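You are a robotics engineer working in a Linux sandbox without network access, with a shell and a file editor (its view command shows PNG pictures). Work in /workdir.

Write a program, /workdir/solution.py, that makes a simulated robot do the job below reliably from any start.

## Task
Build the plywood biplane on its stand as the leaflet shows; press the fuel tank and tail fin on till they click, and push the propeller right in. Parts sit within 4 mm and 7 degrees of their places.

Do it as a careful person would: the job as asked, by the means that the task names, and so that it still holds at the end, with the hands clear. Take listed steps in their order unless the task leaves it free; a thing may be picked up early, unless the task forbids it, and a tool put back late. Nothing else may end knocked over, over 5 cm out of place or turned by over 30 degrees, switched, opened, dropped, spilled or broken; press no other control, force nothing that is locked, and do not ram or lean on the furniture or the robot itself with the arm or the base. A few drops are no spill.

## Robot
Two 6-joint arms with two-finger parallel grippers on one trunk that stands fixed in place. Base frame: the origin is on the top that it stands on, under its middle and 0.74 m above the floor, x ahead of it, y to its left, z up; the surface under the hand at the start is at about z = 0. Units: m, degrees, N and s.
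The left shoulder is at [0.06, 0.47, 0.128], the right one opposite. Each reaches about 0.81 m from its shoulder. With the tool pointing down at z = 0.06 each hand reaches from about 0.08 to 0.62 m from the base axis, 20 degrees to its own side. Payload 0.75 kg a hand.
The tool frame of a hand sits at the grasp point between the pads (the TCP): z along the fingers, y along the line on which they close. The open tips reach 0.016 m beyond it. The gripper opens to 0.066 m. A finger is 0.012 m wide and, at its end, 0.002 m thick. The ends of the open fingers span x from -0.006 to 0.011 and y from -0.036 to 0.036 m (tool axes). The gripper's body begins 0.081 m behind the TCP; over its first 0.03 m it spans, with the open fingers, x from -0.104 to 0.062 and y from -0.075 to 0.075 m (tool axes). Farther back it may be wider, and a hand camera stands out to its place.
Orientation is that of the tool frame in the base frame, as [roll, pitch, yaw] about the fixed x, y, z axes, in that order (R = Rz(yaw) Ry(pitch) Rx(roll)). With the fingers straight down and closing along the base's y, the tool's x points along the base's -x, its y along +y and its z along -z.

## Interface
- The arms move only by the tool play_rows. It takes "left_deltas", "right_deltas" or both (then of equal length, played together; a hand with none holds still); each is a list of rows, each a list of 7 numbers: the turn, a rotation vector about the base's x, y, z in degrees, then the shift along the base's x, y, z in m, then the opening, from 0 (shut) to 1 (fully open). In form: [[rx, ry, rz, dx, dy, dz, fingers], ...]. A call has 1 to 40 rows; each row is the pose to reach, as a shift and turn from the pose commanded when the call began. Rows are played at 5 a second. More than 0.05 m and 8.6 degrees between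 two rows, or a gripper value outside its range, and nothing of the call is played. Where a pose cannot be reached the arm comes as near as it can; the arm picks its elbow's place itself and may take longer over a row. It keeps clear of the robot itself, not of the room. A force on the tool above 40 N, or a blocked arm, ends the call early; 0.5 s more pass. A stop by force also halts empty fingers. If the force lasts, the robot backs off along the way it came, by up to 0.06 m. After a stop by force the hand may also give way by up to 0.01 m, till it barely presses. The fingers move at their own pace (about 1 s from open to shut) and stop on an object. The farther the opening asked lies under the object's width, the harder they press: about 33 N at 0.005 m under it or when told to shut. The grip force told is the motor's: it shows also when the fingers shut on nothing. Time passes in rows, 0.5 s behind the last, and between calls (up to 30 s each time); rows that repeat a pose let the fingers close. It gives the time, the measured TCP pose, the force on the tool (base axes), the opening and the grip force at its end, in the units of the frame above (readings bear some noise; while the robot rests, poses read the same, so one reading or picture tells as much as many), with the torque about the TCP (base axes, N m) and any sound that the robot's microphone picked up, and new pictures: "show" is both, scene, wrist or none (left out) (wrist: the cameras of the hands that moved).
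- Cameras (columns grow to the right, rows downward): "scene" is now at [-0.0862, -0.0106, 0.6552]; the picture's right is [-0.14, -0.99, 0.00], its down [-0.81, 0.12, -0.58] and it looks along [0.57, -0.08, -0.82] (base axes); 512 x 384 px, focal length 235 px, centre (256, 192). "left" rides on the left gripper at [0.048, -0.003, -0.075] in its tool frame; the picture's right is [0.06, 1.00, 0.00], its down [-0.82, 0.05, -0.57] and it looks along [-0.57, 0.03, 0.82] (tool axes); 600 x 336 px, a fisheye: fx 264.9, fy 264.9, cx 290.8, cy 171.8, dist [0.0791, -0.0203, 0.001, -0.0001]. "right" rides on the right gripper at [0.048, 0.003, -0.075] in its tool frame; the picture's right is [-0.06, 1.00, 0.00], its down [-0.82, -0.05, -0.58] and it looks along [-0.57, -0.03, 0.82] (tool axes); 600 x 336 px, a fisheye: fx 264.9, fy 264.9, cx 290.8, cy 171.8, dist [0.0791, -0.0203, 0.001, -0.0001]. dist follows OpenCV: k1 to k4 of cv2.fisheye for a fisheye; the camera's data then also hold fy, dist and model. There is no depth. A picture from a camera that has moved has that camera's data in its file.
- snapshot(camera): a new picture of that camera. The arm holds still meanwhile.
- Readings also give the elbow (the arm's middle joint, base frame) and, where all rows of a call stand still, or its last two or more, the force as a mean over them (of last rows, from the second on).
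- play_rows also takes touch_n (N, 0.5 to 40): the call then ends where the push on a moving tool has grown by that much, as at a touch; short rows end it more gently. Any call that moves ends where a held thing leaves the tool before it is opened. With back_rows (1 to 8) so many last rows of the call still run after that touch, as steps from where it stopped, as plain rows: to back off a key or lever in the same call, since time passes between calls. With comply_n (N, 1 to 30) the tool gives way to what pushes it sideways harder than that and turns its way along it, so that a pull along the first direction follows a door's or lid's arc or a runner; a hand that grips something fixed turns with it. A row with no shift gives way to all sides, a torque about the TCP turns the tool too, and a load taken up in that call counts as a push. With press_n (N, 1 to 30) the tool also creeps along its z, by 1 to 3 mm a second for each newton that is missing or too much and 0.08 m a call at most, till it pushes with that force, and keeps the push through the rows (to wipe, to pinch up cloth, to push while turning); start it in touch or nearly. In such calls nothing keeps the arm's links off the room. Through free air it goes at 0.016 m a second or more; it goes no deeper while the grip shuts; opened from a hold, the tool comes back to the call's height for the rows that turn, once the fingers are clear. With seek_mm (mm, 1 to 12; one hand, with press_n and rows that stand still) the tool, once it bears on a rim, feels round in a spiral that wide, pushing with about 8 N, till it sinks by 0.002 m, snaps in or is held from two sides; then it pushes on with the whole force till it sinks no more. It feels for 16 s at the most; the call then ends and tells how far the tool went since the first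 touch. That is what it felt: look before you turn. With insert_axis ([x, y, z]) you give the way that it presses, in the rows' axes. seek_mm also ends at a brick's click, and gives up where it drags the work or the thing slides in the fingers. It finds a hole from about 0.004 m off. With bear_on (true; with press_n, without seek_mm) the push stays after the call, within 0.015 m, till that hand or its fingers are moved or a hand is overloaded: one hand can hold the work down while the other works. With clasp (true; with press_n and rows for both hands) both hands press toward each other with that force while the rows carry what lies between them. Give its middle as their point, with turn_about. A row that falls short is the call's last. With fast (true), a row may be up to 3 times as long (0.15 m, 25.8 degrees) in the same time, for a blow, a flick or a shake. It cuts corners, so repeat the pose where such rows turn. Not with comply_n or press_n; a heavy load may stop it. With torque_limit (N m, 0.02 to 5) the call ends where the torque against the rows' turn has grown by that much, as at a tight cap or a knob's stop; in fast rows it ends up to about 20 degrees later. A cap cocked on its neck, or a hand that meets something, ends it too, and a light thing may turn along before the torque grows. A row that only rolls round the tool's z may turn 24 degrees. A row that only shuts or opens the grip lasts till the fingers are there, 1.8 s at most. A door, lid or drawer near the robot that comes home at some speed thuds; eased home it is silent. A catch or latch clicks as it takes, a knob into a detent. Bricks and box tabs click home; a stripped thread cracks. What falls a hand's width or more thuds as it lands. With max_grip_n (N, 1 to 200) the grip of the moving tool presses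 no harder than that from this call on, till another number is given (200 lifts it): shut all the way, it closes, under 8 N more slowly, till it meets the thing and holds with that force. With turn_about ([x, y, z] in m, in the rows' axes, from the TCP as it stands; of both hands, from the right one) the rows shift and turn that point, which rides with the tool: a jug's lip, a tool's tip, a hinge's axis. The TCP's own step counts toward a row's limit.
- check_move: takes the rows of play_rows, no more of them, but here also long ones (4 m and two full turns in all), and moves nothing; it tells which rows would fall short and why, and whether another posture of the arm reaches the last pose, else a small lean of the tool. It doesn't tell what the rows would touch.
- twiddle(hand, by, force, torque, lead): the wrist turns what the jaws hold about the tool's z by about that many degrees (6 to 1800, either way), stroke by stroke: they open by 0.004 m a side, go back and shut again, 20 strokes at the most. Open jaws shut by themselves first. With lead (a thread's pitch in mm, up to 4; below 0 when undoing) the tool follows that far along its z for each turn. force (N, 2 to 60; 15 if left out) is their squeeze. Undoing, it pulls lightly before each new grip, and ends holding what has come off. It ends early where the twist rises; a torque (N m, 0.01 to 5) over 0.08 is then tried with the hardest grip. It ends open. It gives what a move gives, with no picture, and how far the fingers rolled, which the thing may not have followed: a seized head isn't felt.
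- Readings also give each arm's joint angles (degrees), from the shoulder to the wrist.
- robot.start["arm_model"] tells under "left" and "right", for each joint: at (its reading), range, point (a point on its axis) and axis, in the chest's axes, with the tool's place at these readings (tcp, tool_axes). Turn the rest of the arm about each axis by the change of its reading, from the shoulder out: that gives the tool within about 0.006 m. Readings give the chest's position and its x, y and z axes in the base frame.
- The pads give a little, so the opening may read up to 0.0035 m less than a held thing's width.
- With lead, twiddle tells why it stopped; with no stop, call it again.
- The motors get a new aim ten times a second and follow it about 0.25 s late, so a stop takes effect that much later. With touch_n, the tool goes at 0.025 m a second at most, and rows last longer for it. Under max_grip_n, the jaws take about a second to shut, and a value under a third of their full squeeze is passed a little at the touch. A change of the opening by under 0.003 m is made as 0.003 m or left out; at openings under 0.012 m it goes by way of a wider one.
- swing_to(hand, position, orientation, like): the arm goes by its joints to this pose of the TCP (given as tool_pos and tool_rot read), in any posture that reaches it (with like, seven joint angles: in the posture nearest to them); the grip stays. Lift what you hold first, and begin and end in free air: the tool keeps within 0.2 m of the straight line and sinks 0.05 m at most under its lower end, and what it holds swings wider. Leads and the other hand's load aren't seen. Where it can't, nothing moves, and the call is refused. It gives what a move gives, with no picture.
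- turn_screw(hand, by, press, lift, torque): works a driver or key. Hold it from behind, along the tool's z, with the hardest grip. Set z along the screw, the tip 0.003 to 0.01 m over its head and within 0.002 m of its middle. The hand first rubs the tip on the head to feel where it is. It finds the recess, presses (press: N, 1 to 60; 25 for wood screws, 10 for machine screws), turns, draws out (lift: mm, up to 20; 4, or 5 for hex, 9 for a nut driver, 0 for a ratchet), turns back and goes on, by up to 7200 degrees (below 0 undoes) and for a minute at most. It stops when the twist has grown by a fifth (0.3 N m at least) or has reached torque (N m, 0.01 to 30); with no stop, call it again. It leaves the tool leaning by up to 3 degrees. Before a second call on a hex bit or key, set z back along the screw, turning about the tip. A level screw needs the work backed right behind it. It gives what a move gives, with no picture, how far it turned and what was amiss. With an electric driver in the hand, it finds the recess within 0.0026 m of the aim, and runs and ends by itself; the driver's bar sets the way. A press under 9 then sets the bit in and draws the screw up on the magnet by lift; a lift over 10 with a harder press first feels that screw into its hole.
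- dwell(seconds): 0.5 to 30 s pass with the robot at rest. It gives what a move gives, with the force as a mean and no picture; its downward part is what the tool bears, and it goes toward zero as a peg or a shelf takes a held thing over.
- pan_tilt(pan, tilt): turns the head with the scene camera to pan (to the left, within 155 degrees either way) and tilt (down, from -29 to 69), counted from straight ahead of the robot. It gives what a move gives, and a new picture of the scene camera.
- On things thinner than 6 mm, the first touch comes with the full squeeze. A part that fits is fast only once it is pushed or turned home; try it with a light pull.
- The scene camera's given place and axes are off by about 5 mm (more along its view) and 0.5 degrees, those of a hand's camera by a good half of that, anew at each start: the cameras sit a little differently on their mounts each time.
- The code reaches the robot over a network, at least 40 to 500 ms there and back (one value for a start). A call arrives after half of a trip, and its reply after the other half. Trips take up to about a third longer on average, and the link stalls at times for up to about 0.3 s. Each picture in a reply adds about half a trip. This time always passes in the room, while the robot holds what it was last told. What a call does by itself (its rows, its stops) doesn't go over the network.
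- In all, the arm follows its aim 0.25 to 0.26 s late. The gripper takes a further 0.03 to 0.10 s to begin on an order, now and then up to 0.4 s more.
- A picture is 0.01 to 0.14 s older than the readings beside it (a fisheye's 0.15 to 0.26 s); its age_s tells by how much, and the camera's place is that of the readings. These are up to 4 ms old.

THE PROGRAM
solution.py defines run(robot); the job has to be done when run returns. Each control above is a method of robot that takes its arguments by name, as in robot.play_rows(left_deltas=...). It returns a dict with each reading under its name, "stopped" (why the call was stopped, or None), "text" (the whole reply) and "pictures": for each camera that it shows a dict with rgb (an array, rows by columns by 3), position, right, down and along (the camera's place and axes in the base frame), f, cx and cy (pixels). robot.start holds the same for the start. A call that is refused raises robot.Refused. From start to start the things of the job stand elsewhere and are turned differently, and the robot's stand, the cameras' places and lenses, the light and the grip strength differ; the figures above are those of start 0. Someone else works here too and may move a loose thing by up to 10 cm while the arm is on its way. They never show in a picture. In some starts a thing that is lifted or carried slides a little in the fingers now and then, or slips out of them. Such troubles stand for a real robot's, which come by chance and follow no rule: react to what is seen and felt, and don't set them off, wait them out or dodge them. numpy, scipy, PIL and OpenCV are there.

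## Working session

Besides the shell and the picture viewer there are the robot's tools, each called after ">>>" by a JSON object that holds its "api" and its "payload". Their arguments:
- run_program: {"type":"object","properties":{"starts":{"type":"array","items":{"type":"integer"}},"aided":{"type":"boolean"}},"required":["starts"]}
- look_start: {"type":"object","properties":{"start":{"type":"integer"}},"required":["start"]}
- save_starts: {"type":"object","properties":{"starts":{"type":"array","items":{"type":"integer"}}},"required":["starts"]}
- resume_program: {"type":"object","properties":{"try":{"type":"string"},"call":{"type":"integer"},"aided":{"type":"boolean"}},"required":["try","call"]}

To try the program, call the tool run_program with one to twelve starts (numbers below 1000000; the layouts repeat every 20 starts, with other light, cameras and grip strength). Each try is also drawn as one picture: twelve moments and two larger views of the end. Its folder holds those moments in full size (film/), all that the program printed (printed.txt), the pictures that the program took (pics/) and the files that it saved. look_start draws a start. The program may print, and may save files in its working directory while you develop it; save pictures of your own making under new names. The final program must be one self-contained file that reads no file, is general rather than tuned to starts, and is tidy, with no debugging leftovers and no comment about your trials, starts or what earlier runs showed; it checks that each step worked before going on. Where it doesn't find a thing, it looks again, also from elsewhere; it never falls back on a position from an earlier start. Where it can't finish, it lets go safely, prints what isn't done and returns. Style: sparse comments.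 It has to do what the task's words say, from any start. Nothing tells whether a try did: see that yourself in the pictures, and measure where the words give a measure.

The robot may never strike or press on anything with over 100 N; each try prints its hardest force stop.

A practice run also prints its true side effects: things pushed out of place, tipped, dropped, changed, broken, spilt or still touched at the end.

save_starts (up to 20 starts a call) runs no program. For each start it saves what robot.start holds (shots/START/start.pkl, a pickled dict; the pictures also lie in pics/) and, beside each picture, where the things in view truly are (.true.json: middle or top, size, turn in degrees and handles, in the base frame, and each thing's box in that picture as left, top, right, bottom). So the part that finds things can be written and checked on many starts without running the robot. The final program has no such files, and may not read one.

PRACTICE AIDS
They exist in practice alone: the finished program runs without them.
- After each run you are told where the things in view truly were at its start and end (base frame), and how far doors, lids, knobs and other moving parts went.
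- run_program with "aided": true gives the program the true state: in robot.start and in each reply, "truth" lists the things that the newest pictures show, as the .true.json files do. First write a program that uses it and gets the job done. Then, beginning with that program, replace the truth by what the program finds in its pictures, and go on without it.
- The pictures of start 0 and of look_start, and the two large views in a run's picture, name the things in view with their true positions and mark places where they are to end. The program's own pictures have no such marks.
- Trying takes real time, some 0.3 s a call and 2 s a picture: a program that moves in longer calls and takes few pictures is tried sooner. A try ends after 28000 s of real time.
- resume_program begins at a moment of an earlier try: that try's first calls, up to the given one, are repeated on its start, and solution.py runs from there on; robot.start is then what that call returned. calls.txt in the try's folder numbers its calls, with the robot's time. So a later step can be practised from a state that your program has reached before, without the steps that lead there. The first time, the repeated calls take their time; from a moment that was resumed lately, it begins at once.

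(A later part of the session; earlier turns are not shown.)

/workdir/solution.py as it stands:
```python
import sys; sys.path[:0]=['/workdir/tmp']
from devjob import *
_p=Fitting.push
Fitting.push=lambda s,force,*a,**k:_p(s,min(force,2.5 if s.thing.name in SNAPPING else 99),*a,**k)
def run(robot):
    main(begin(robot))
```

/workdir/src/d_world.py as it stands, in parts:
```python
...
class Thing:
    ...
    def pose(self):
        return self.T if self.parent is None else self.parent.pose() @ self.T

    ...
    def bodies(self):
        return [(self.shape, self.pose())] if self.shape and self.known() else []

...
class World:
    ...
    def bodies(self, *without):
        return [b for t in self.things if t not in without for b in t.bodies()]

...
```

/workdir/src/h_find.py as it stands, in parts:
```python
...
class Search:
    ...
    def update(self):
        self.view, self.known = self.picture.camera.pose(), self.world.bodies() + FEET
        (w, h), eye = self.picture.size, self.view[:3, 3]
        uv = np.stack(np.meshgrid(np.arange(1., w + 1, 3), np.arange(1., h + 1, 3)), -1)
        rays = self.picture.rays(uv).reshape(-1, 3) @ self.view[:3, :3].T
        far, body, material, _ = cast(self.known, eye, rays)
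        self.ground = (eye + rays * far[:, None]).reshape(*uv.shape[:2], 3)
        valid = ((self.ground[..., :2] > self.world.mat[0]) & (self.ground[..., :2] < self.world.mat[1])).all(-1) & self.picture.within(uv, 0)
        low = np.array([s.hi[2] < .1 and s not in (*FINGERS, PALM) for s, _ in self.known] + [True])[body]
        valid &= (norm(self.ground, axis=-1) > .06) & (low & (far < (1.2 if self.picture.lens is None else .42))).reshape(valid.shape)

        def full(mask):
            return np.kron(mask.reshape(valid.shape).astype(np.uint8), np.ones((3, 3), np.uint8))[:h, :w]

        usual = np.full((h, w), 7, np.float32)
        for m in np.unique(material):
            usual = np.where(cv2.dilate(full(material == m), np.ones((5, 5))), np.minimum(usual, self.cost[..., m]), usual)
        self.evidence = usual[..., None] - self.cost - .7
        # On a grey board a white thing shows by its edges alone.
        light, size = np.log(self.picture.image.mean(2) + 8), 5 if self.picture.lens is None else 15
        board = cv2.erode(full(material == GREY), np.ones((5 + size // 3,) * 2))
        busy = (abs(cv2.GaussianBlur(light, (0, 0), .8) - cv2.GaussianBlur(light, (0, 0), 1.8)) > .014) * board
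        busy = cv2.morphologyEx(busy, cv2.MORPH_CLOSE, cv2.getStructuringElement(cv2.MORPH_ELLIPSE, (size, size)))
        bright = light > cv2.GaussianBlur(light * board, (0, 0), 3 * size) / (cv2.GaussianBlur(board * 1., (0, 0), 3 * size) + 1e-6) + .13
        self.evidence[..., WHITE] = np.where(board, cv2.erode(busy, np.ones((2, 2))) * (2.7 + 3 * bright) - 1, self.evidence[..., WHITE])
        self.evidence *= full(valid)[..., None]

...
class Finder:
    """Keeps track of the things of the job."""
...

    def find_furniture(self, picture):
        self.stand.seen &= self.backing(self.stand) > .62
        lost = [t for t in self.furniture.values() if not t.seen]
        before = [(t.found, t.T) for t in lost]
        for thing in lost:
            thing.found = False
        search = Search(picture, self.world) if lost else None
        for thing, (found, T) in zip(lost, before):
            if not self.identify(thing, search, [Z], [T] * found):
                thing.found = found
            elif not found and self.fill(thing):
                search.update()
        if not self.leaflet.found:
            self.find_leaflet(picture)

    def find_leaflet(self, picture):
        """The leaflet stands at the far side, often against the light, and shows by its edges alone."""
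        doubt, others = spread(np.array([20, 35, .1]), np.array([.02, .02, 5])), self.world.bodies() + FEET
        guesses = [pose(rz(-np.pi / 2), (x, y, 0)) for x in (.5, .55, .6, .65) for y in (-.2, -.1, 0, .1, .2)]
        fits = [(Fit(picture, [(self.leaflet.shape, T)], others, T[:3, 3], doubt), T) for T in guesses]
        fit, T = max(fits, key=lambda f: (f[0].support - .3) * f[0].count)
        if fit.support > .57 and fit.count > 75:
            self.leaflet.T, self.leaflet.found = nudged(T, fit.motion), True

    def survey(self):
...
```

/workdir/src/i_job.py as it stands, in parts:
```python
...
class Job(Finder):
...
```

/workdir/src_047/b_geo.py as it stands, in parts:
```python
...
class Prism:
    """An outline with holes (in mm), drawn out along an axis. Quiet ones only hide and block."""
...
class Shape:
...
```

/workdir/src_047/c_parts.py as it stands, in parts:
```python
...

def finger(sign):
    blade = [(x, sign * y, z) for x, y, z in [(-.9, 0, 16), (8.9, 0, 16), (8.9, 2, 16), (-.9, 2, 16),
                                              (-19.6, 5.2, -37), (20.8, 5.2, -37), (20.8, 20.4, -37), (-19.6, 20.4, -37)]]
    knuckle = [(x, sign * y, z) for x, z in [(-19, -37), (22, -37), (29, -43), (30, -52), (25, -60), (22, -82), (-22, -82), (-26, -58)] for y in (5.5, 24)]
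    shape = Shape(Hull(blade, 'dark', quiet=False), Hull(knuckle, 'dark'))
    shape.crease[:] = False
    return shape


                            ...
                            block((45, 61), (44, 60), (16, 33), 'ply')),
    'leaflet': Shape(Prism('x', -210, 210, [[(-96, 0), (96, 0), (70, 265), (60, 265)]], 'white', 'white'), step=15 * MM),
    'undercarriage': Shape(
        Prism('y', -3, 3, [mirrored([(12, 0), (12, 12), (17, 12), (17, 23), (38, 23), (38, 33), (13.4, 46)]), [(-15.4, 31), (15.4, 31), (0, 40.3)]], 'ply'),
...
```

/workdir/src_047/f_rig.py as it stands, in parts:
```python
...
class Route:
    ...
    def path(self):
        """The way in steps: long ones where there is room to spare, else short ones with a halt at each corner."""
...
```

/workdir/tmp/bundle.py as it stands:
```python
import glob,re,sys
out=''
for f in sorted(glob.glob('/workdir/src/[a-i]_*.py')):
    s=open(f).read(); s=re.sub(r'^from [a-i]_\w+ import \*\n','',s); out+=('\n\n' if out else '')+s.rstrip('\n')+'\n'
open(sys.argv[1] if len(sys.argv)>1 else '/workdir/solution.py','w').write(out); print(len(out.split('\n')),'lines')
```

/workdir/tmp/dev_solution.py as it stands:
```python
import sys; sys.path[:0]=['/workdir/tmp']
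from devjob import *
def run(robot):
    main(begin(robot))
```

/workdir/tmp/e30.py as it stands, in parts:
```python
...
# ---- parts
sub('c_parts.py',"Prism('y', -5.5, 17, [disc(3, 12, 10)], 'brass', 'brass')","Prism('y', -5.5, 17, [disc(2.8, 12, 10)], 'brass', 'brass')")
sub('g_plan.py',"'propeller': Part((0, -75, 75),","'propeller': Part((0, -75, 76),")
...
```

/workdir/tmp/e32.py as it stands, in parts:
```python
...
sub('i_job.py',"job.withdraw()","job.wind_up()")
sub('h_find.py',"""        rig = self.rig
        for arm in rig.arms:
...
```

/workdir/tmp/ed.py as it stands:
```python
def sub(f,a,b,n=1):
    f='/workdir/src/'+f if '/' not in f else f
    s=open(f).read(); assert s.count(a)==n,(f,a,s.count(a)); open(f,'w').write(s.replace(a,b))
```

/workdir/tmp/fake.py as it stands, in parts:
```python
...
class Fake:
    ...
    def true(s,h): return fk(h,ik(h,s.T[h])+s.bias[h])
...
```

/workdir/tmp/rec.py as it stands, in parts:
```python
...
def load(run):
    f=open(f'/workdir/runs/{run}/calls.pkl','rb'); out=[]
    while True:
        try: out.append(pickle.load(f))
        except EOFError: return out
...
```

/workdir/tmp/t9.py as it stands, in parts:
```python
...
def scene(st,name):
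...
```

View /workdir/tmp/o.png

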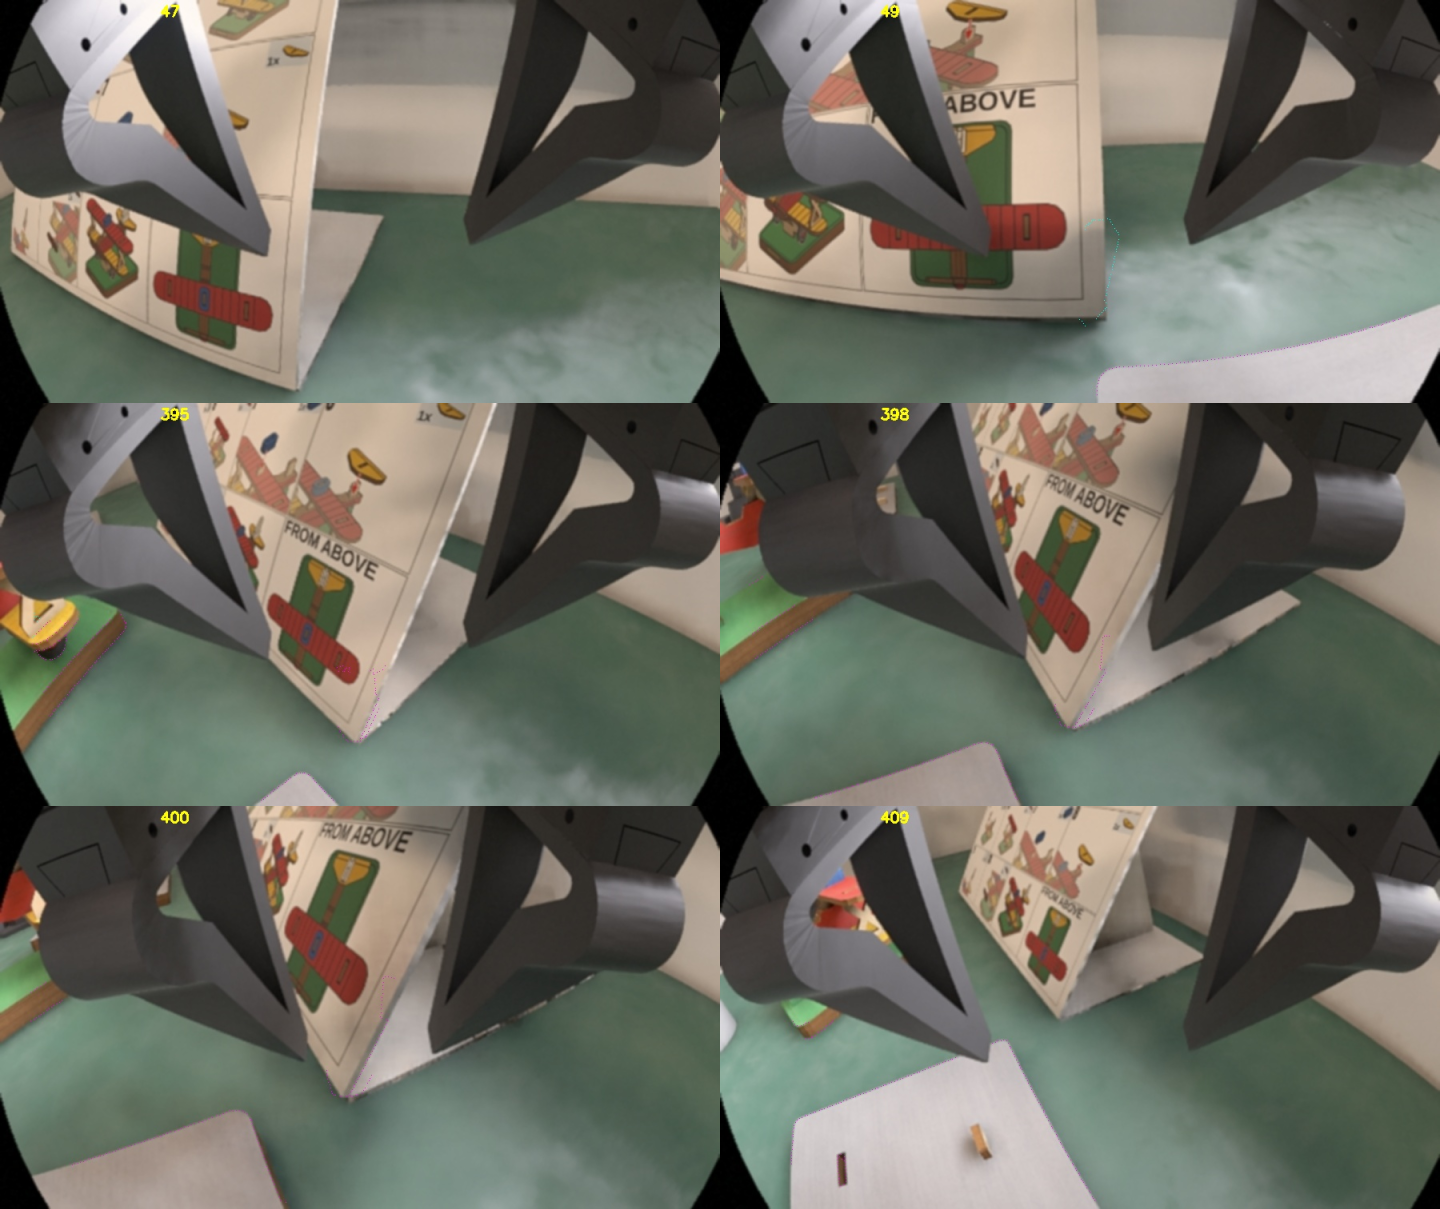

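```bash
cd /workdir/tmp; export OMP_NUM_THREADS=1; python3 - <<'E'
from ed import sub
sub('c_parts.py','''    'leaflet': Shape(Prism('x', -210, 210, [[(-96, 0), (96, 0), (70, 265), (60, 265)]], 'white', 'white'), step=15 * MM),
''','''    'leaflet': leaflet(16),
''',1)
sub('c_parts.py','''def finger(sign):''','''def leaflet(margin):
    front = -96 - margin / 4
    return Shape(Prism('x', -210 - margin, 210 + margin, [[(front, 0), (96, 0), (70, 265), (front + 156, 265)]], 'white', 'white'), step=15 * MM)


def finger(sign):''',1)
sub('h_find.py','''        if not self.leaflet.found:
            self.find_leaflet(picture)
''','',1)
sub('h_find.py','''    def find_furniture(self, picture):
''','''    def find_furniture(self, picture):
        self.find_leaflet(picture)
''',1)
sub('h_find.py',"self.world.bodies() + FEET\n        guesses = [pose(rz(-np.pi / 2)","self.world.bodies(self.leaflet) + FEET\n        shape, guesses = leaflet(0), [pose(rz(-np.pi / 2)",1)
sub('h_find.py',"[(self.leaflet.shape, T)], others","[(shape, T)], others",1)
E
sed -n '/def backing/,/def survey/p' ../src/h_find.py; cat > lf3.py <<'E'
import sys; sys.path[:0]=['/workdir/src','/workdir/tmp']
import os,json,glob,time; os.chdir('/workdir/tmp')
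import pickle
from i_job import *
def first(run,n):
    f=open(f'/workdir/runs/{run}/calls.pkl','rb'); return [pickle.load(f) for _ in range(n)]
class End(BaseException): pass
class R:
    class Refused(Exception): pass
    def __init__(s,run): s.C=first(run,17); s.start=s.C[0][2]; s.n=0
    def __getattr__(s,k):
        def f(**kw):
            s.n+=1
            if s.n>=len(s.C) or s.C[s.n][0]!=k: raise End
            return s.C[s.n][2]
        return f
def truth(k):
    d=json.load(open(glob.glob(f'/workdir/shots/{k%20}/pics/*scene.true.json')[0])); L=d if isinstance(d,list) else d.get('things',d)
    return next((t for t in L if 'leaf' in t['name']),None)
f0=Finder.find_furniture
def ff(s,picture):
    f0(s,picture); T=s.leaflet.T
    print(np.r_[(T[:2,3]-TR['centre'][:2])*1e3,np.arctan2(T[1,0],T[0,0])/DEG-TR['yaw']].round().astype(int) if s.leaflet.found else None,''.join(str(int(t.found)) for t in s.furniture.values()),end=' | ')
Finder.find_furniture=ff
for run in sys.argv[1:]:
    run=os.path.basename(run); TR=truth(int(run.split('start')[1])); print(run,end=' '); r=R(run)
    try: j=Job(r); j.survey()
    except End: pass
    print()
E
cd /workdir; python3 tmp/lf3.py runs/049_* runs/046_* > /tmp/w/a.txt & python3 tmp/lf3.py runs/047_* runs/042_* > /tmp/w/b.txt; wait; cat /tmp/w/a.txt /tmp/w/b.txt
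```

```text
    def backing(self, base):
        """How well the last picture bore out a thing and what is on it."""
        fits = [t.fit for t in [base] + self.parts if t.fit and (t is base or t.on(base))]
        return sum(fit.support * fit.count for fit in fits) / max(sum(fit.count for fit in fits), 1)

    def find_furniture(self, picture):
        self.find_leaflet(picture)
        self.stand.seen &= self.backing(self.stand) > .62
        lost = [t for t in self.furniture.values() if not t.seen]
        before = [(t.found, t.T) for t in lost]
        for thing in lost:
            thing.found = False
        search = Search(picture, self.world) if lost else None
        for thing, (found, T) in zip(lost, before):
            if not self.identify(thing, search, [Z], [T] * found):
                thing.found = found
            elif not found and self.fill(thing):
                search.update()

    def find_leaflet(self, picture):
        """The leaflet stands at the far side, often against the light, and shows by its edges alone."""
        doubt, others = spread(np.array([20, 35, .1]), np.array([.02, .02, 5])), self.world.bodies(self.leaflet) + FEET
        shape, guesses = leaflet(0), [pose(rz(-np.pi / 2), (x, y, 0)) for x in (.5, .55, .6, .65) for y in (-.2, -.1, 0, .1, .2)]
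        fits = [(Fit(picture, [(shape, T)], others, T[:3, 3], doubt), T) for T in guesses]
        fit, T = max(fits, key=lambda f: (f[0].support - .3) * f[0].count)
        if fit.support > .57 and fit.count > 75:
            self.leaflet.T, self.leaflet.found = nudged(T, fit.motion), True

    def survey(self):
049_start280 [-2 11  0] 111 | [-2 -1  0] 111 | 
049_start282 [8 5 0] 111 | [ 3 -5  0] 111 | 
049_start285 None 111 | [-2 -7  1] 111 | 
049_start286 None 111 | [-2  0  1] 111 | 
049_start289 None 111 | [-1 -4 -1] 111 | 
049_start291 None 111 | [-6  2  0] 111 | 
049_start292 [ -11 -112   -2] 111 | [-2  6  1] 111 | 
049_start294 None 111 | [ 0 -1 -1] 111 | 
049_start297 None 111 | [-5  3  0] 111 | 
049_start298 [5 2 1] 111 | [ 3 -4  1] 111 | 
049_start299 None 111 | [-3  3 -1] 111 | 
049_start303 [-12   1   0] 111 | [ 0 -1  0] 111 | 
046_start241 [-2 -6  2] 111 | [-3 -1  1] 111 | 
046_start242 [14 -1  0] 111 | [ 4 -4  0] 111 | 
046_start244 [11 -1  0] 111 | [1 1 0] 111 | 
046_start245 None 111 | [-3 -6  0] 111 | 
046_start246 [2 9 0] 111 | [-2 -2  0] 111 | 
046_start248 None 111 | [-1  5  0] 111 | 
046_start249 [-5  4  0] 111 | [-1 -4 -1] 111 | 
046_start250 None 111 | [-9 -2  0] 111 | 
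046_start253 [8 1 0] 111 | [-5  1  0] 111 | 
046_start255 [12 -6  0] 111 | [1 0 0] 111 | 
046_start256 None 111 | [ 1 -6 -1] 111 | 
046_start259 None 111 | [-8  4  0] 111 | 
047_start243 [-4 -7  1] 111 | [ 2 -2  0] 111 | 
047_start247 None 111 | [ 1 -2  0] 111 | 
047_start251 [-1  4  0] 111 | [-6  1  1] 111 | 
047_start252 [-17   3   0] 111 | [-3  6  1] 111 | 
047_start254 None 111 | [-2  2  0] 111 | 
047_start257 [-9  4 -1] 111 | [-3  2  0] 111 | 
047_start258 [-3  1  0] 111 | [ 1 -1  1] 111 | 
047_start260 None 111 | [-4 -2  0] 111 | 
047_start266 None 111 | [-3  0  0] 111 | 
047_start268 [8 0 0] 111 | [3 7 0] 111 | 
047_start275 [ 4 -7  0] 111 | [-2  0  1] 111 | 
047_start279 [-8 -5 -1] 111 | [-8  4 -1] 111 | 
042_start220 None 111 | [-5  0  0] 111 | 
042_start221 [4 0 1] 111 | [-5 -2  1] 111 | 
042_start227 [1 1 0] 111 | [-2 -2  0] 111 | 
042_start228 [15 12  1] 111 | [2 6 0] 111 | 
042_start229 None 111 | [-1 -4 -1] 111 | 
042_start231 [-2  8  0] 111 | [-6  2  0] 111 | 
042_start233 [-1 -7  0] 111 | [-3  1  0] 111 | 
042_start234 None 111 | [0 0 0] 111 | 
042_start235 [-4  0 -1] 111 | [-2  0  0] 111 | 
042_start237 [-8 -4  0] 111 | [-4  3  0] 111 | 
042_start239 None 111 | [-5  3 -1] 111 | 
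042_start240 [-2 14 -1] 111 | [-3 -2  0] 111 | 
```

```bash
cd /workdir && ls && ls src && wc -l src/* && cp -r src src_050 && cat tmp/dev_solution.py && cat tmp/bundle.py
```

```text
lib
pics
runs
shots
solution.py
src
src_023
src_026
src_033
src_035
src_037
src_040
src_042
src_046
src_047
start0
tmp
__pycache__
a_kin.py
b_geo.py
c_parts.py
d_world.py
e_arm.py
f_rig.py
g_plan.py
h_find.py
i_job.py
      0 src/__pycache__
    136 src/a_kin.py
    160 src/b_geo.py
     85 src/c_parts.py
    353 src/d_world.py
     52 src/e_arm.py
    254 src/f_rig.py
    266 src/g_plan.py
    380 src/h_find.py
    672 src/i_job.py
   2358 totalwc: src/__pycache__: Is a directory
```

```bash
cd /workdir && cat src/h_find.py
```

```text
from g_plan import *
# ---------------------------------------------------------------- finding things

STEPS = ['undercarriage', 'lower wing', 'fuselage', 'strut', 'strut', 'upper wing', 'tank', 'tailplane', 'fin', 'propeller']
HEAD_POSES = [(0, 55), (12, 62), (-25, 50), (25, 50)]
SIGHT = unit(np.array([-.36, 0, .93]))
ANY_WAY = [unit(np.array(v, float)) for v in itertools.product((-1, 0, 1), repeat=3) if any(v)]


def holder(name, x, y, z, yaw=0):
    return name, pose(rz(yaw * DEG), np.array([x, y, z]) * MM)


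HOLDERS = {'wing board': [holder('upper wing', 0, 68, 25), holder('lower wing', 0, -5, 25), holder('tailplane', -72, -76, 25)],
           'fuselage board': [holder('strut', 16.5, -46, 4), holder('strut', 54.5, -46, 4), holder('propeller', 90.5, -30, 33, 90),
                              holder('fuselage', -15.4, 52, 16, -90), holder('undercarriage', -66, -48, 4)]}


def upright(up):
    return rx(np.pi) if up @ Z < -.99 else turn(unit(np.cross(up, Z)) * np.arccos(min(up @ Z, 1)))


@functools.cache
def rests(name):
    """The ways up, in its own axes, in which a part can lie on a level top."""
    shape = SHAPES[name]
    points = np.random.default_rng(0).uniform(shape.lo, shape.hi, (4000, 3))
    middle = points[np.min([piece.distance(points) for piece in shape.pieces], 0) < 0].mean(0)
    hull, found = ConvexHull(shape.corners), []
    normals, heights = hull.equations[:, :3], -hull.equations @ np.r_[middle, 1]
    for k in np.argsort(heights):
        rise = heights - heights[k] * (normals @ normals[k])
        if rise.min() > -1e-5 and (rise > .012 * MM)[normals @ normals[k] < .9999].all() and all(-normals[k] @ up < .9 for up in found):
            found.append(-normals[k])
    return found


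class Search:
    """Where a picture differs from what is known, and how a missing thing would explain that."""

    def __init__(self, picture, world):
        self.picture, self.world, self.cargo = picture, world, []
        self.cost = np.minimum(picture.table[Picture.index(picture.image)], 7).astype(np.float32)
        self.update()

    def laden(self, name, T):
        return [(SHAPES[name], T)] + [(shape, T @ B) for shape, B in self.cargo]

    def update(self):
        self.view, self.known = self.picture.camera.pose(), self.world.bodies() + FEET
        (w, h), eye = self.picture.size, self.view[:3, 3]
        uv = np.stack(np.meshgrid(np.arange(1., w + 1, 3), np.arange(1., h + 1, 3)), -1)
        rays = self.picture.rays(uv).reshape(-1, 3) @ self.view[:3, :3].T
        far, body, material, _ = cast(self.known, eye, rays)
        self.ground = (eye + rays * far[:, None]).reshape(*uv.shape[:2], 3)
        valid = ((self.ground[..., :2] > self.world.mat[0]) & (self.ground[..., :2] < self.world.mat[1])).all(-1) & self.picture.within(uv, 0)
        low = np.array([s.hi[2] < .1 and s not in (*FINGERS, PALM) for s, _ in self.known] + [True])[body]
        valid &= (norm(self.ground, axis=-1) > .06) & (low & (far < (1.2 if self.picture.lens is None else .42))).reshape(valid.shape)

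        def full(mask):
            return np.kron(mask.reshape(valid.shape).astype(np.uint8), np.ones((3, 3), np.uint8))[:h, :w]

        usual = np.full((h, w), 7, np.float32)
        for m in np.unique(material):
            usual = np.where(cv2.dilate(full(material == m), np.ones((5, 5))), np.minimum(usual, self.cost[..., m]), usual)
        self.evidence = usual[..., None] - self.cost - .7
        # On a grey board a white thing shows by its edges alone.
        light, size = np.log(self.picture.image.mean(2) + 8), 5 if self.picture.lens is None else 15
        board = cv2.erode(full(material == GREY), np.ones((5 + size // 3,) * 2))
        busy = (abs(cv2.GaussianBlur(light, (0, 0), .8) - cv2.GaussianBlur(light, (0, 0), 1.8)) > .014) * board
        busy = cv2.morphologyEx(busy, cv2.MORPH_CLOSE, cv2.getStructuringElement(cv2.MORPH_ELLIPSE, (size, size)))
        bright = light > cv2.GaussianBlur(light * board, (0, 0), 3 * size) / (cv2.GaussianBlur(board * 1., (0, 0), 3 * size) + 1e-6) + .13
        self.evidence[..., WHITE] = np.where(board, cv2.erode(busy, np.ones((2, 2))) * (2.7 + 3 * bright) - 1, self.evidence[..., WHITE])
        self.evidence *= full(valid)[..., None]

    def blobs(self, shape):
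        main = [m for m in shape.materials if MATERIALS[m] not in ('dark', 'edge')]
        worth = (self.evidence[..., shape.materials].max(-1) > 1.5).astype(np.uint8)
        count, labels, boxes, middles = cv2.connectedComponentsWithStats(cv2.morphologyEx(worth, cv2.MORPH_CLOSE, np.ones((3, 3))))
        strength = np.maximum(self.evidence[..., main].max(-1).ravel() - 1.5, 0)
        total, mass = np.bincount(labels.ravel(), strength > 0, count), np.bincount(labels.ravel(), strength, count)
        found = []
        for k in np.argsort(-mass[1:])[:12] + 1:
            u, v = middles[k].astype(int) // 3
            point = self.ground[v, u]
            share = total[k] * (norm(point - self.view[:3, 3]) / self.picture.f) ** 2 / shape.area
            if share > .03 and point[0] < .55 and point[2] < .15:
                found.append((abs(np.log(share / .5)) - np.log(mass[k] / total[k]), point, boxes[k, :4]))
        return [f[1:] for f in sorted(found, key=lambda f: f[0])[:4]]

    def guesses(self, name, point, box, ups):
        """Slides the thing's silhouettes over one blob."""
        shape, eye, half = SHAPES[name], self.view[:3, 3], 14 if name in PARTS else 22
        ahead = unit(point - eye)
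        right = unit(np.cross(ahead, self.view[:3, 1]))
        axes = np.array([right, np.cross(ahead, right), ahead])
        pitch = shape.radius / half / (norm(point - eye) - .02)
        reach = half + int(min(max(box[2:]) / 2 / self.picture.f / pitch, 50)) + 3

        def fan(n):
            d = np.stack([*np.meshgrid(*[np.arange(-n, n + 1) * pitch] * 2), np.ones((2 * n + 1,) * 2)], -1) @ axes
            return d / norm(d, axis=-1, keepdims=True)

        wide, narrow = fan(reach), fan(half).reshape(-1, 3)
        uv = self.picture.project(wide @ self.view[:3, :3]).astype(np.float32)
        blur = max(pitch * self.picture.f * .4, .3)
        maps = {m: cv2.remap(cv2.GaussianBlur(self.evidence[..., m], (0, 0), blur), uv[..., 0], uv[..., 1], cv2.INTER_LINEAR)
                for s, _ in self.laden(name, pose()) for m in s.materials}
        found = []
        for up in ups:
            for yaw in np.arange(0, 360, 20 if shape.radius < .04 else 10):
                R = rz(yaw * DEG) @ upright(up)
                height = shape.mid @ R[2] + (point[2] - (shape.corners @ R[2]).min() if name in PARTS else 0)

                def placed(d):
                    return pose(R, eye + d * (height - eye[2]) / min(d[2], -.05) - R @ shape.mid)

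                _, body, material, _ = cast(self.laden(name, placed(ahead)), eye, narrow, floor=False)
                material = np.where(body >= 0, material, -1).reshape(2 * half + 1, -1)
                score = sum(cv2.matchTemplate(maps[m], (material == m).astype(np.float32), cv2.TM_CCORR) for m in maps)
                v, u = np.unravel_index(score.argmax(), score.shape)
                found.append((score[v, u] * (pitch * self.picture.f) ** 2, placed(wide[v + half, u + half])))
        return found

    def agreement(self, name, T, rays=3000):
        """The evidence under the thing's silhouette, in all and on average, and how much of it is in view."""
        own = self.laden(name, T)
        uv = self.picture.project(apply(inv(self.view) @ T, SHAPES[name].skin))
        lo, hi = np.maximum(uv.min(0), 0), np.minimum(uv.max(0), self.picture.size - 1)
        step = max(1, np.sqrt(np.prod(np.maximum(hi - lo, 0)) / rays))
        grid = np.stack(np.meshgrid(np.arange(lo[0], hi[0], step), np.arange(lo[1], hi[1], step)), -1).reshape(-1, 2).round()
        _, body, material, _ = cast(own + self.known, self.view[:3, 3], self.picture.rays(grid) @ self.view[:3, :3].T)
        mine = (body >= 0) & (body < len(own))
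        u, v = grid[mine].astype(int).T
        evidence = self.evidence[v, u, material[mine]].sum()
        return evidence * step ** 2, evidence / max(len(u), 1), self.picture.within(uv, 0).mean()

    def candidates(self, name, ups, hunches=()):
        shape, tried, results = SHAPES[name], [], []
        guesses = [g for point, box in self.blobs(shape) for g in self.guesses(name, point, box, ups)]
        guesses = sorted(guesses + [(self.agreement(name, T, 500)[0] * 1.3, T) for T in hunches], key=lambda g: -g[0])
        for score, T in guesses[:150]:
            corners = np.vstack([apply(B, s.corners) for s, B in self.laden(name, T)])
            if score <= max(.4 * guesses[0][0], 0) or len(tried) >= (10 if max([0] + [r[0] for r in results]) > .8 else 30):
                break
            if any(norm(corners[::2, None] - other, axis=2).min(1).max() < min(.3 * shape.radius, .025) for other in tried):
                continue
            tried.append(corners)
            free = np.array([1, 1, 1] if name in PARTS else [.02, .02, 1])
            for k in (1, .4):
                centre = apply(T, shape.mid)
                cov = spread(free[[2, 2, 0]] * shape.radius * 70 * k, free * min(.3 / shape.radius + 2, 13) * k)
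                ray = unit(centre - self.view[:3, 3])
                cov[:3, :3] += np.outer(ray, ray) * (.012 * k * free[0]) ** 2
                fit = Fit(self.picture, self.laden(name, T), self.known, centre, cov)
                T = nudged(pose(p=centre), fit.motion) @ pose(p=-centre) @ T
                if fit.support < .25:
                    break
            results.append((fit.support, *self.agreement(name, T), T, fit))
        return results


class Finder:
    """Keeps track of the things of the job."""

    def __init__(self, rig):
        self.rig, self.world = rig, rig.world
        self.furniture = {name: self.missing(name) for name in ('stand', *HOLDERS)}
        self.stand, self.leaflet, self.parts = self.furniture['stand'], self.missing('leaflet'), [self.missing(name) for name in STEPS]
        self.find_furniture(Picture(rig.robot.start['pictures']['scene'], rig.head))

    def missing(self, name):
        thing = Thing(self.world, name, pose(), spread(1, 1))
        thing.found, thing.sided = False, True
        return thing

    def right_way_up(self, thing, T):
        """Of the poses that look alike, the one with the top up or, as after tipping off a board, outward."""
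        outward = min((T[:3, 3] - self.furniture[name].centre() for name in HOLDERS), key=norm) * [1, 1, 0]
        T = max((T @ alike for alike in PARTS[thing.name].alike), key=lambda T: T[:3, 2] @ (Z + .3 * unit(outward)))
        thing.sided = T[2, 2] > .5
        return T

    def identify(self, thing, search, ups, hunches=(), least=.55):
        """Takes the best fitting of the search's candidates for the thing, if one is good enough."""
        search.cargo = [(p.shape, inv(thing.pose()) @ p.pose()) for p in self.parts if p.found and p.on(thing)]
        if not thing.T[:3, 3].any():
            search.cargo = [(SHAPES[name], T) for name, T in HOLDERS.get(thing.name, [])[:3]]
        found = [c for c in search.candidates(thing.name, ups, hunches)
                 if c[0] > least and c[2] > .3 and c[3] > .6 and -.015 < apply(c[4], thing.shape.corners)[:, 2].min() < .15]
        if not found:
            return False
        *_, T, fit = max(found, key=lambda c: c[0] ** 2 * c[1])
        if thing in self.parts:
            thing.reset(self.right_way_up(thing, T), spread(30, 20))
        else:
            thing.reset(T, spread(np.array([30, 30, .1]), np.array([.1, .1, 10])))
        thing.found = thing.seen = True
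        G = self.world.relation(thing, search.picture.camera, thing.centre())
        self.world.constrain(G, np.zeros(6), np.linalg.inv(fit.information / 4 + np.linalg.inv(spread(15, 10))))
        search.update()
        return True

    def fill(self, board):
        """Supposes that the parts which are still missing are in the board's holders."""
        supposed = []
        for name, T in HOLDERS.get(board.name, []):
            thing = next((p for p in self.parts if p.name == name and not p.found), None)
            if thing and gap([(thing.shape, board.pose() @ T)], [b for p in self.parts for b in p.bodies()], MM) >= MM:
                thing.reset(T, spread(np.array([1, 1, .4]), np.array([.5, .5, .8])), board)
                thing.found = True
                supposed.append(thing)
        return supposed

    def backing(self, base):
        """How well the last picture bore out a thing and what is on it."""
        fits = [t.fit for t in [base] + self.parts if t.fit and (t is base or t.on(base))]
        return sum(fit.support * fit.count for fit in fits) / max(sum(fit.count for fit in fits), 1)

    def find_furniture(self, picture):
        self.find_leaflet(picture)
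        self.stand.seen &= self.backing(self.stand) > .62
        lost = [t for t in self.furniture.values() if not t.seen]
        before = [(t.found, t.T) for t in lost]
        for thing in lost:
            thing.found = False
        search = Search(picture, self.world) if lost else None
        for thing, (found, T) in zip(lost, before):
            if not self.identify(thing, search, [Z], [T] * found):
                thing.found = found
            elif not found and self.fill(thing):
                search.update()

    def find_leaflet(self, picture):
        """The leaflet stands at the far side, often against the light, and shows by its edges alone."""
        doubt, others = spread(np.array([20, 35, .1]), np.array([.02, .02, 5])), self.world.bodies(self.leaflet) + FEET
        shape, guesses = leaflet(0), [pose(rz(-np.pi / 2), (x, y, 0)) for x in (.5, .55, .6, .65) for y in (-.2, -.1, 0, .1, .2)]
        fits = [(Fit(picture, [(shape, T)], others, T[:3, 3], doubt), T) for T in guesses]
        fit, T = max(fits, key=lambda f: (f[0].support - .3) * f[0].count)
        if fit.support > .57 and fit.count > 75:
            self.leaflet.T, self.leaflet.found = nudged(T, fit.motion), True

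    def survey(self):
        rig = self.rig
        for arm in rig.arms:
            if not arm.looks:
                rig.calibrate(arm)
        for pan, tilt in HEAD_POSES:
            self.clear_view()
            self.find_furniture(rig.look_round(pan, tilt))
            if all(t.found for t in (*self.furniture.values(), self.leaflet)):
                break
        # The wall on the left leaves a margin beside the boards.
        rig.wall = max([rig.wall] + [apply(T, s.corners)[:, 1].max() + .13 for name in HOLDERS for s, T in self.furniture[name].bodies()])
        self.world.mat[:, 1] = rig.wall - 1.2, rig.wall - .02
        for name in ('fuselage board', 'wing board', 'stand'):
            board = self.furniture[name]
            if not board.found:
                raise Trouble('the %s is not to be seen' % name)
            held = [p for p in self.parts if p.parent is board]
            self.inspect(board, *held, distance=.25)
            if not board.seen:
                self.look_over()
                self.inspect(board, *held, distance=.25)
            for part in held:
                part.found = part.seen
        for part in self.parts:
            if not part.found:
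                self.search(part)

    def clear_view(self):
        for arm in self.rig.arms:
            self.rig.park(arm)

    def viewpoint(self, points, distance, arms, visited, thing, side):
        """An arm, and a pose from which its camera has a good view of the points."""
        rig, options, centre = self.rig, [], points.mean(0)
        for arm in arms:
            eye = arm.camera.T[:3, 3]
            for yaw, lean in itertools.product(range(0, 360, 15), (0, 15, 30, 45)):
                R = rz(yaw * DEG) @ DOWN @ ry(-lean * DEG)
                T = pose(R, centre - R @ (eye + SIGHT * distance))
                cost = strain(arm, [T]) * .7 + abs(lean - 15) / 40 + norm(ik(arm.side, T) - arm.q) * .3 + 4 * (R @ SIGHT) @ side
                options.append((cost + sum(3 * np.exp(-(norm(apply(T, eye) - v) / distance * 1.5) ** 2) for v in visited), arm, T))
        best, others = (np.inf, None, None), self.world.bodies(thing, *rig.arms)
        for cost, arm, T in sorted(options, key=lambda o: o[0]):
            if cost >= best[0]:
                break
            eye = apply(T, arm.camera.T[:3, 3])
            far = norm(points - eye, axis=1)
            cost += 4 * (cast(others, eye, (points - eye) / far[:, None])[0] < far - 3 * MM).mean()
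            if cost < best[0] and rig.room(arm, ik(arm.side, T), others + (thing.bodies() if thing else []), .021, WIDEST) > .02:
                best = cost, arm, T
        if best[1] is None and distance > .26:
            raise Trouble('no place to look from')
        return best[1:] if best[1] else self.viewpoint(points, distance + .04, arms, visited, thing, side)

    def go_and_see(self, points, distance, visited, thing=None, side=0 * Z):
        rig = self.rig
        arm, T = self.viewpoint(points, distance, [a for a in rig.arms if not a.held], visited, thing, side)
        rig.park(rig.other(arm))
        rig.travel(arm, T)
        rig.fingers(arm, WIDEST)
        visited.append(arm.camera.pose()[:3, 3])
        return arm

    def inspect(self, thing, *others, distance=.17, visited=None, side=0 * Z):
        """Looks closely at a thing where it is thought to be, if possible from the given side."""
        arm = self.go_and_see(apply(thing.pose(), thing.shape.skin[::5]), distance, [] if visited is None else visited, thing, side)
        return self.rig.look(arm, thing, *others)

    def rest(self, thing):
        """A loose part touches what is under it."""
        points = apply(thing.pose(), thing.shape.corners)
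        under = [b for t in self.furniture.values() for b in t.bodies()]
        height = np.min([points[:, 2]] + [s.pieces[0].distance(apply(inv(T), points)) for s, T in under], 0)
        if abs(height.min()) < 8 * MM:
            G = about(-points[height.argmin()])[2:3] @ thing.jacobian()
            self.world.constrain(G, -height.min(keepdims=True), np.eye(1) * (.7 * MM) ** 2)
            up = max((thing.pose()[:3, :3] @ up for up in rests(thing.name)), key=lambda up: up[2])
            if up[2] > np.cos(10 * DEG) and gap(thing.bodies(), self.world.bodies(thing), 3 * MM) > 2 * MM:
                self.world.constrain(thing.jacobian()[3:5], np.cross(up, Z)[:2], np.eye(2) * (.7 * DEG) ** 2)

    def recognise(self, thing, picture, visited):
        """Searches a close picture for a part, and confirms it from another side."""
        search = Search(picture, self.world)
        if not (self.identify(thing, search, rests(thing.name), least=.7) or self.identify(thing, search, ANY_WAY, least=.5)):
            return False
        self.rest(thing)
        for _ in range(3):
            picture = self.inspect(thing, distance=.11 + thing.shape.radius, visited=visited)
            if thing.seen and thing.fit.support > .65:
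                self.rest(thing)
                return True
            thing.found = False
            if not self.identify(thing, Search(picture, self.world), rests(thing.name) + ANY_WAY, [thing.pose()], .5):
                break
        thing.found = False
        return False

    def look_over(self):
        self.clear_view()
        for pan, tilt in HEAD_POSES:
            self.find_furniture(self.rig.look_round(pan, tilt))
            if all(t.seen for t in self.furniture.values()):
                break

    def locate(self, thing):
        """Looks for a part where it was, then there again if what it lay on has been moved, then all over."""
        for _ in range(thing.found * (1 + (thing.parent is not None))):
            self.inspect(thing)
            if thing.seen:
                return
            if thing.parent is not None:
                self.look_over()
        self.search(thing)

    def search(self, thing):
        """Finds a part: where the head sees something of its colour, or else by going over the table."""
        last, visited = thing.centre() if thing.T[:3, 3].any() else self.furniture['wing board'].centre(), []
        thing.found = False
        for pan, tilt in HEAD_POSES[:2]:
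            self.clear_view()
            picture = self.rig.look_round(pan, tilt)
            self.find_furniture(picture)
            for point, _ in Search(picture, self.world).blobs(thing.shape)[:3]:
                if self.search_at(thing, point, visited):
                    return
        for point in sorted(np.array(list(itertools.product((.12, .27, .42), np.arange(-.52, .5, .165), [0]))), key=lambda p: norm(p - last)):
            if self.search_at(thing, point, visited):
                return
        raise Trouble('the %s is not to be found' % thing.name)

    def search_at(self, thing, point, visited):
        try:
            arm = self.go_and_see(np.array([point + .01 * Z]), .21, visited)
            return self.recognise(thing, self.rig.look(arm), visited)
        except Trouble:
            thing.found = False
            return False
```

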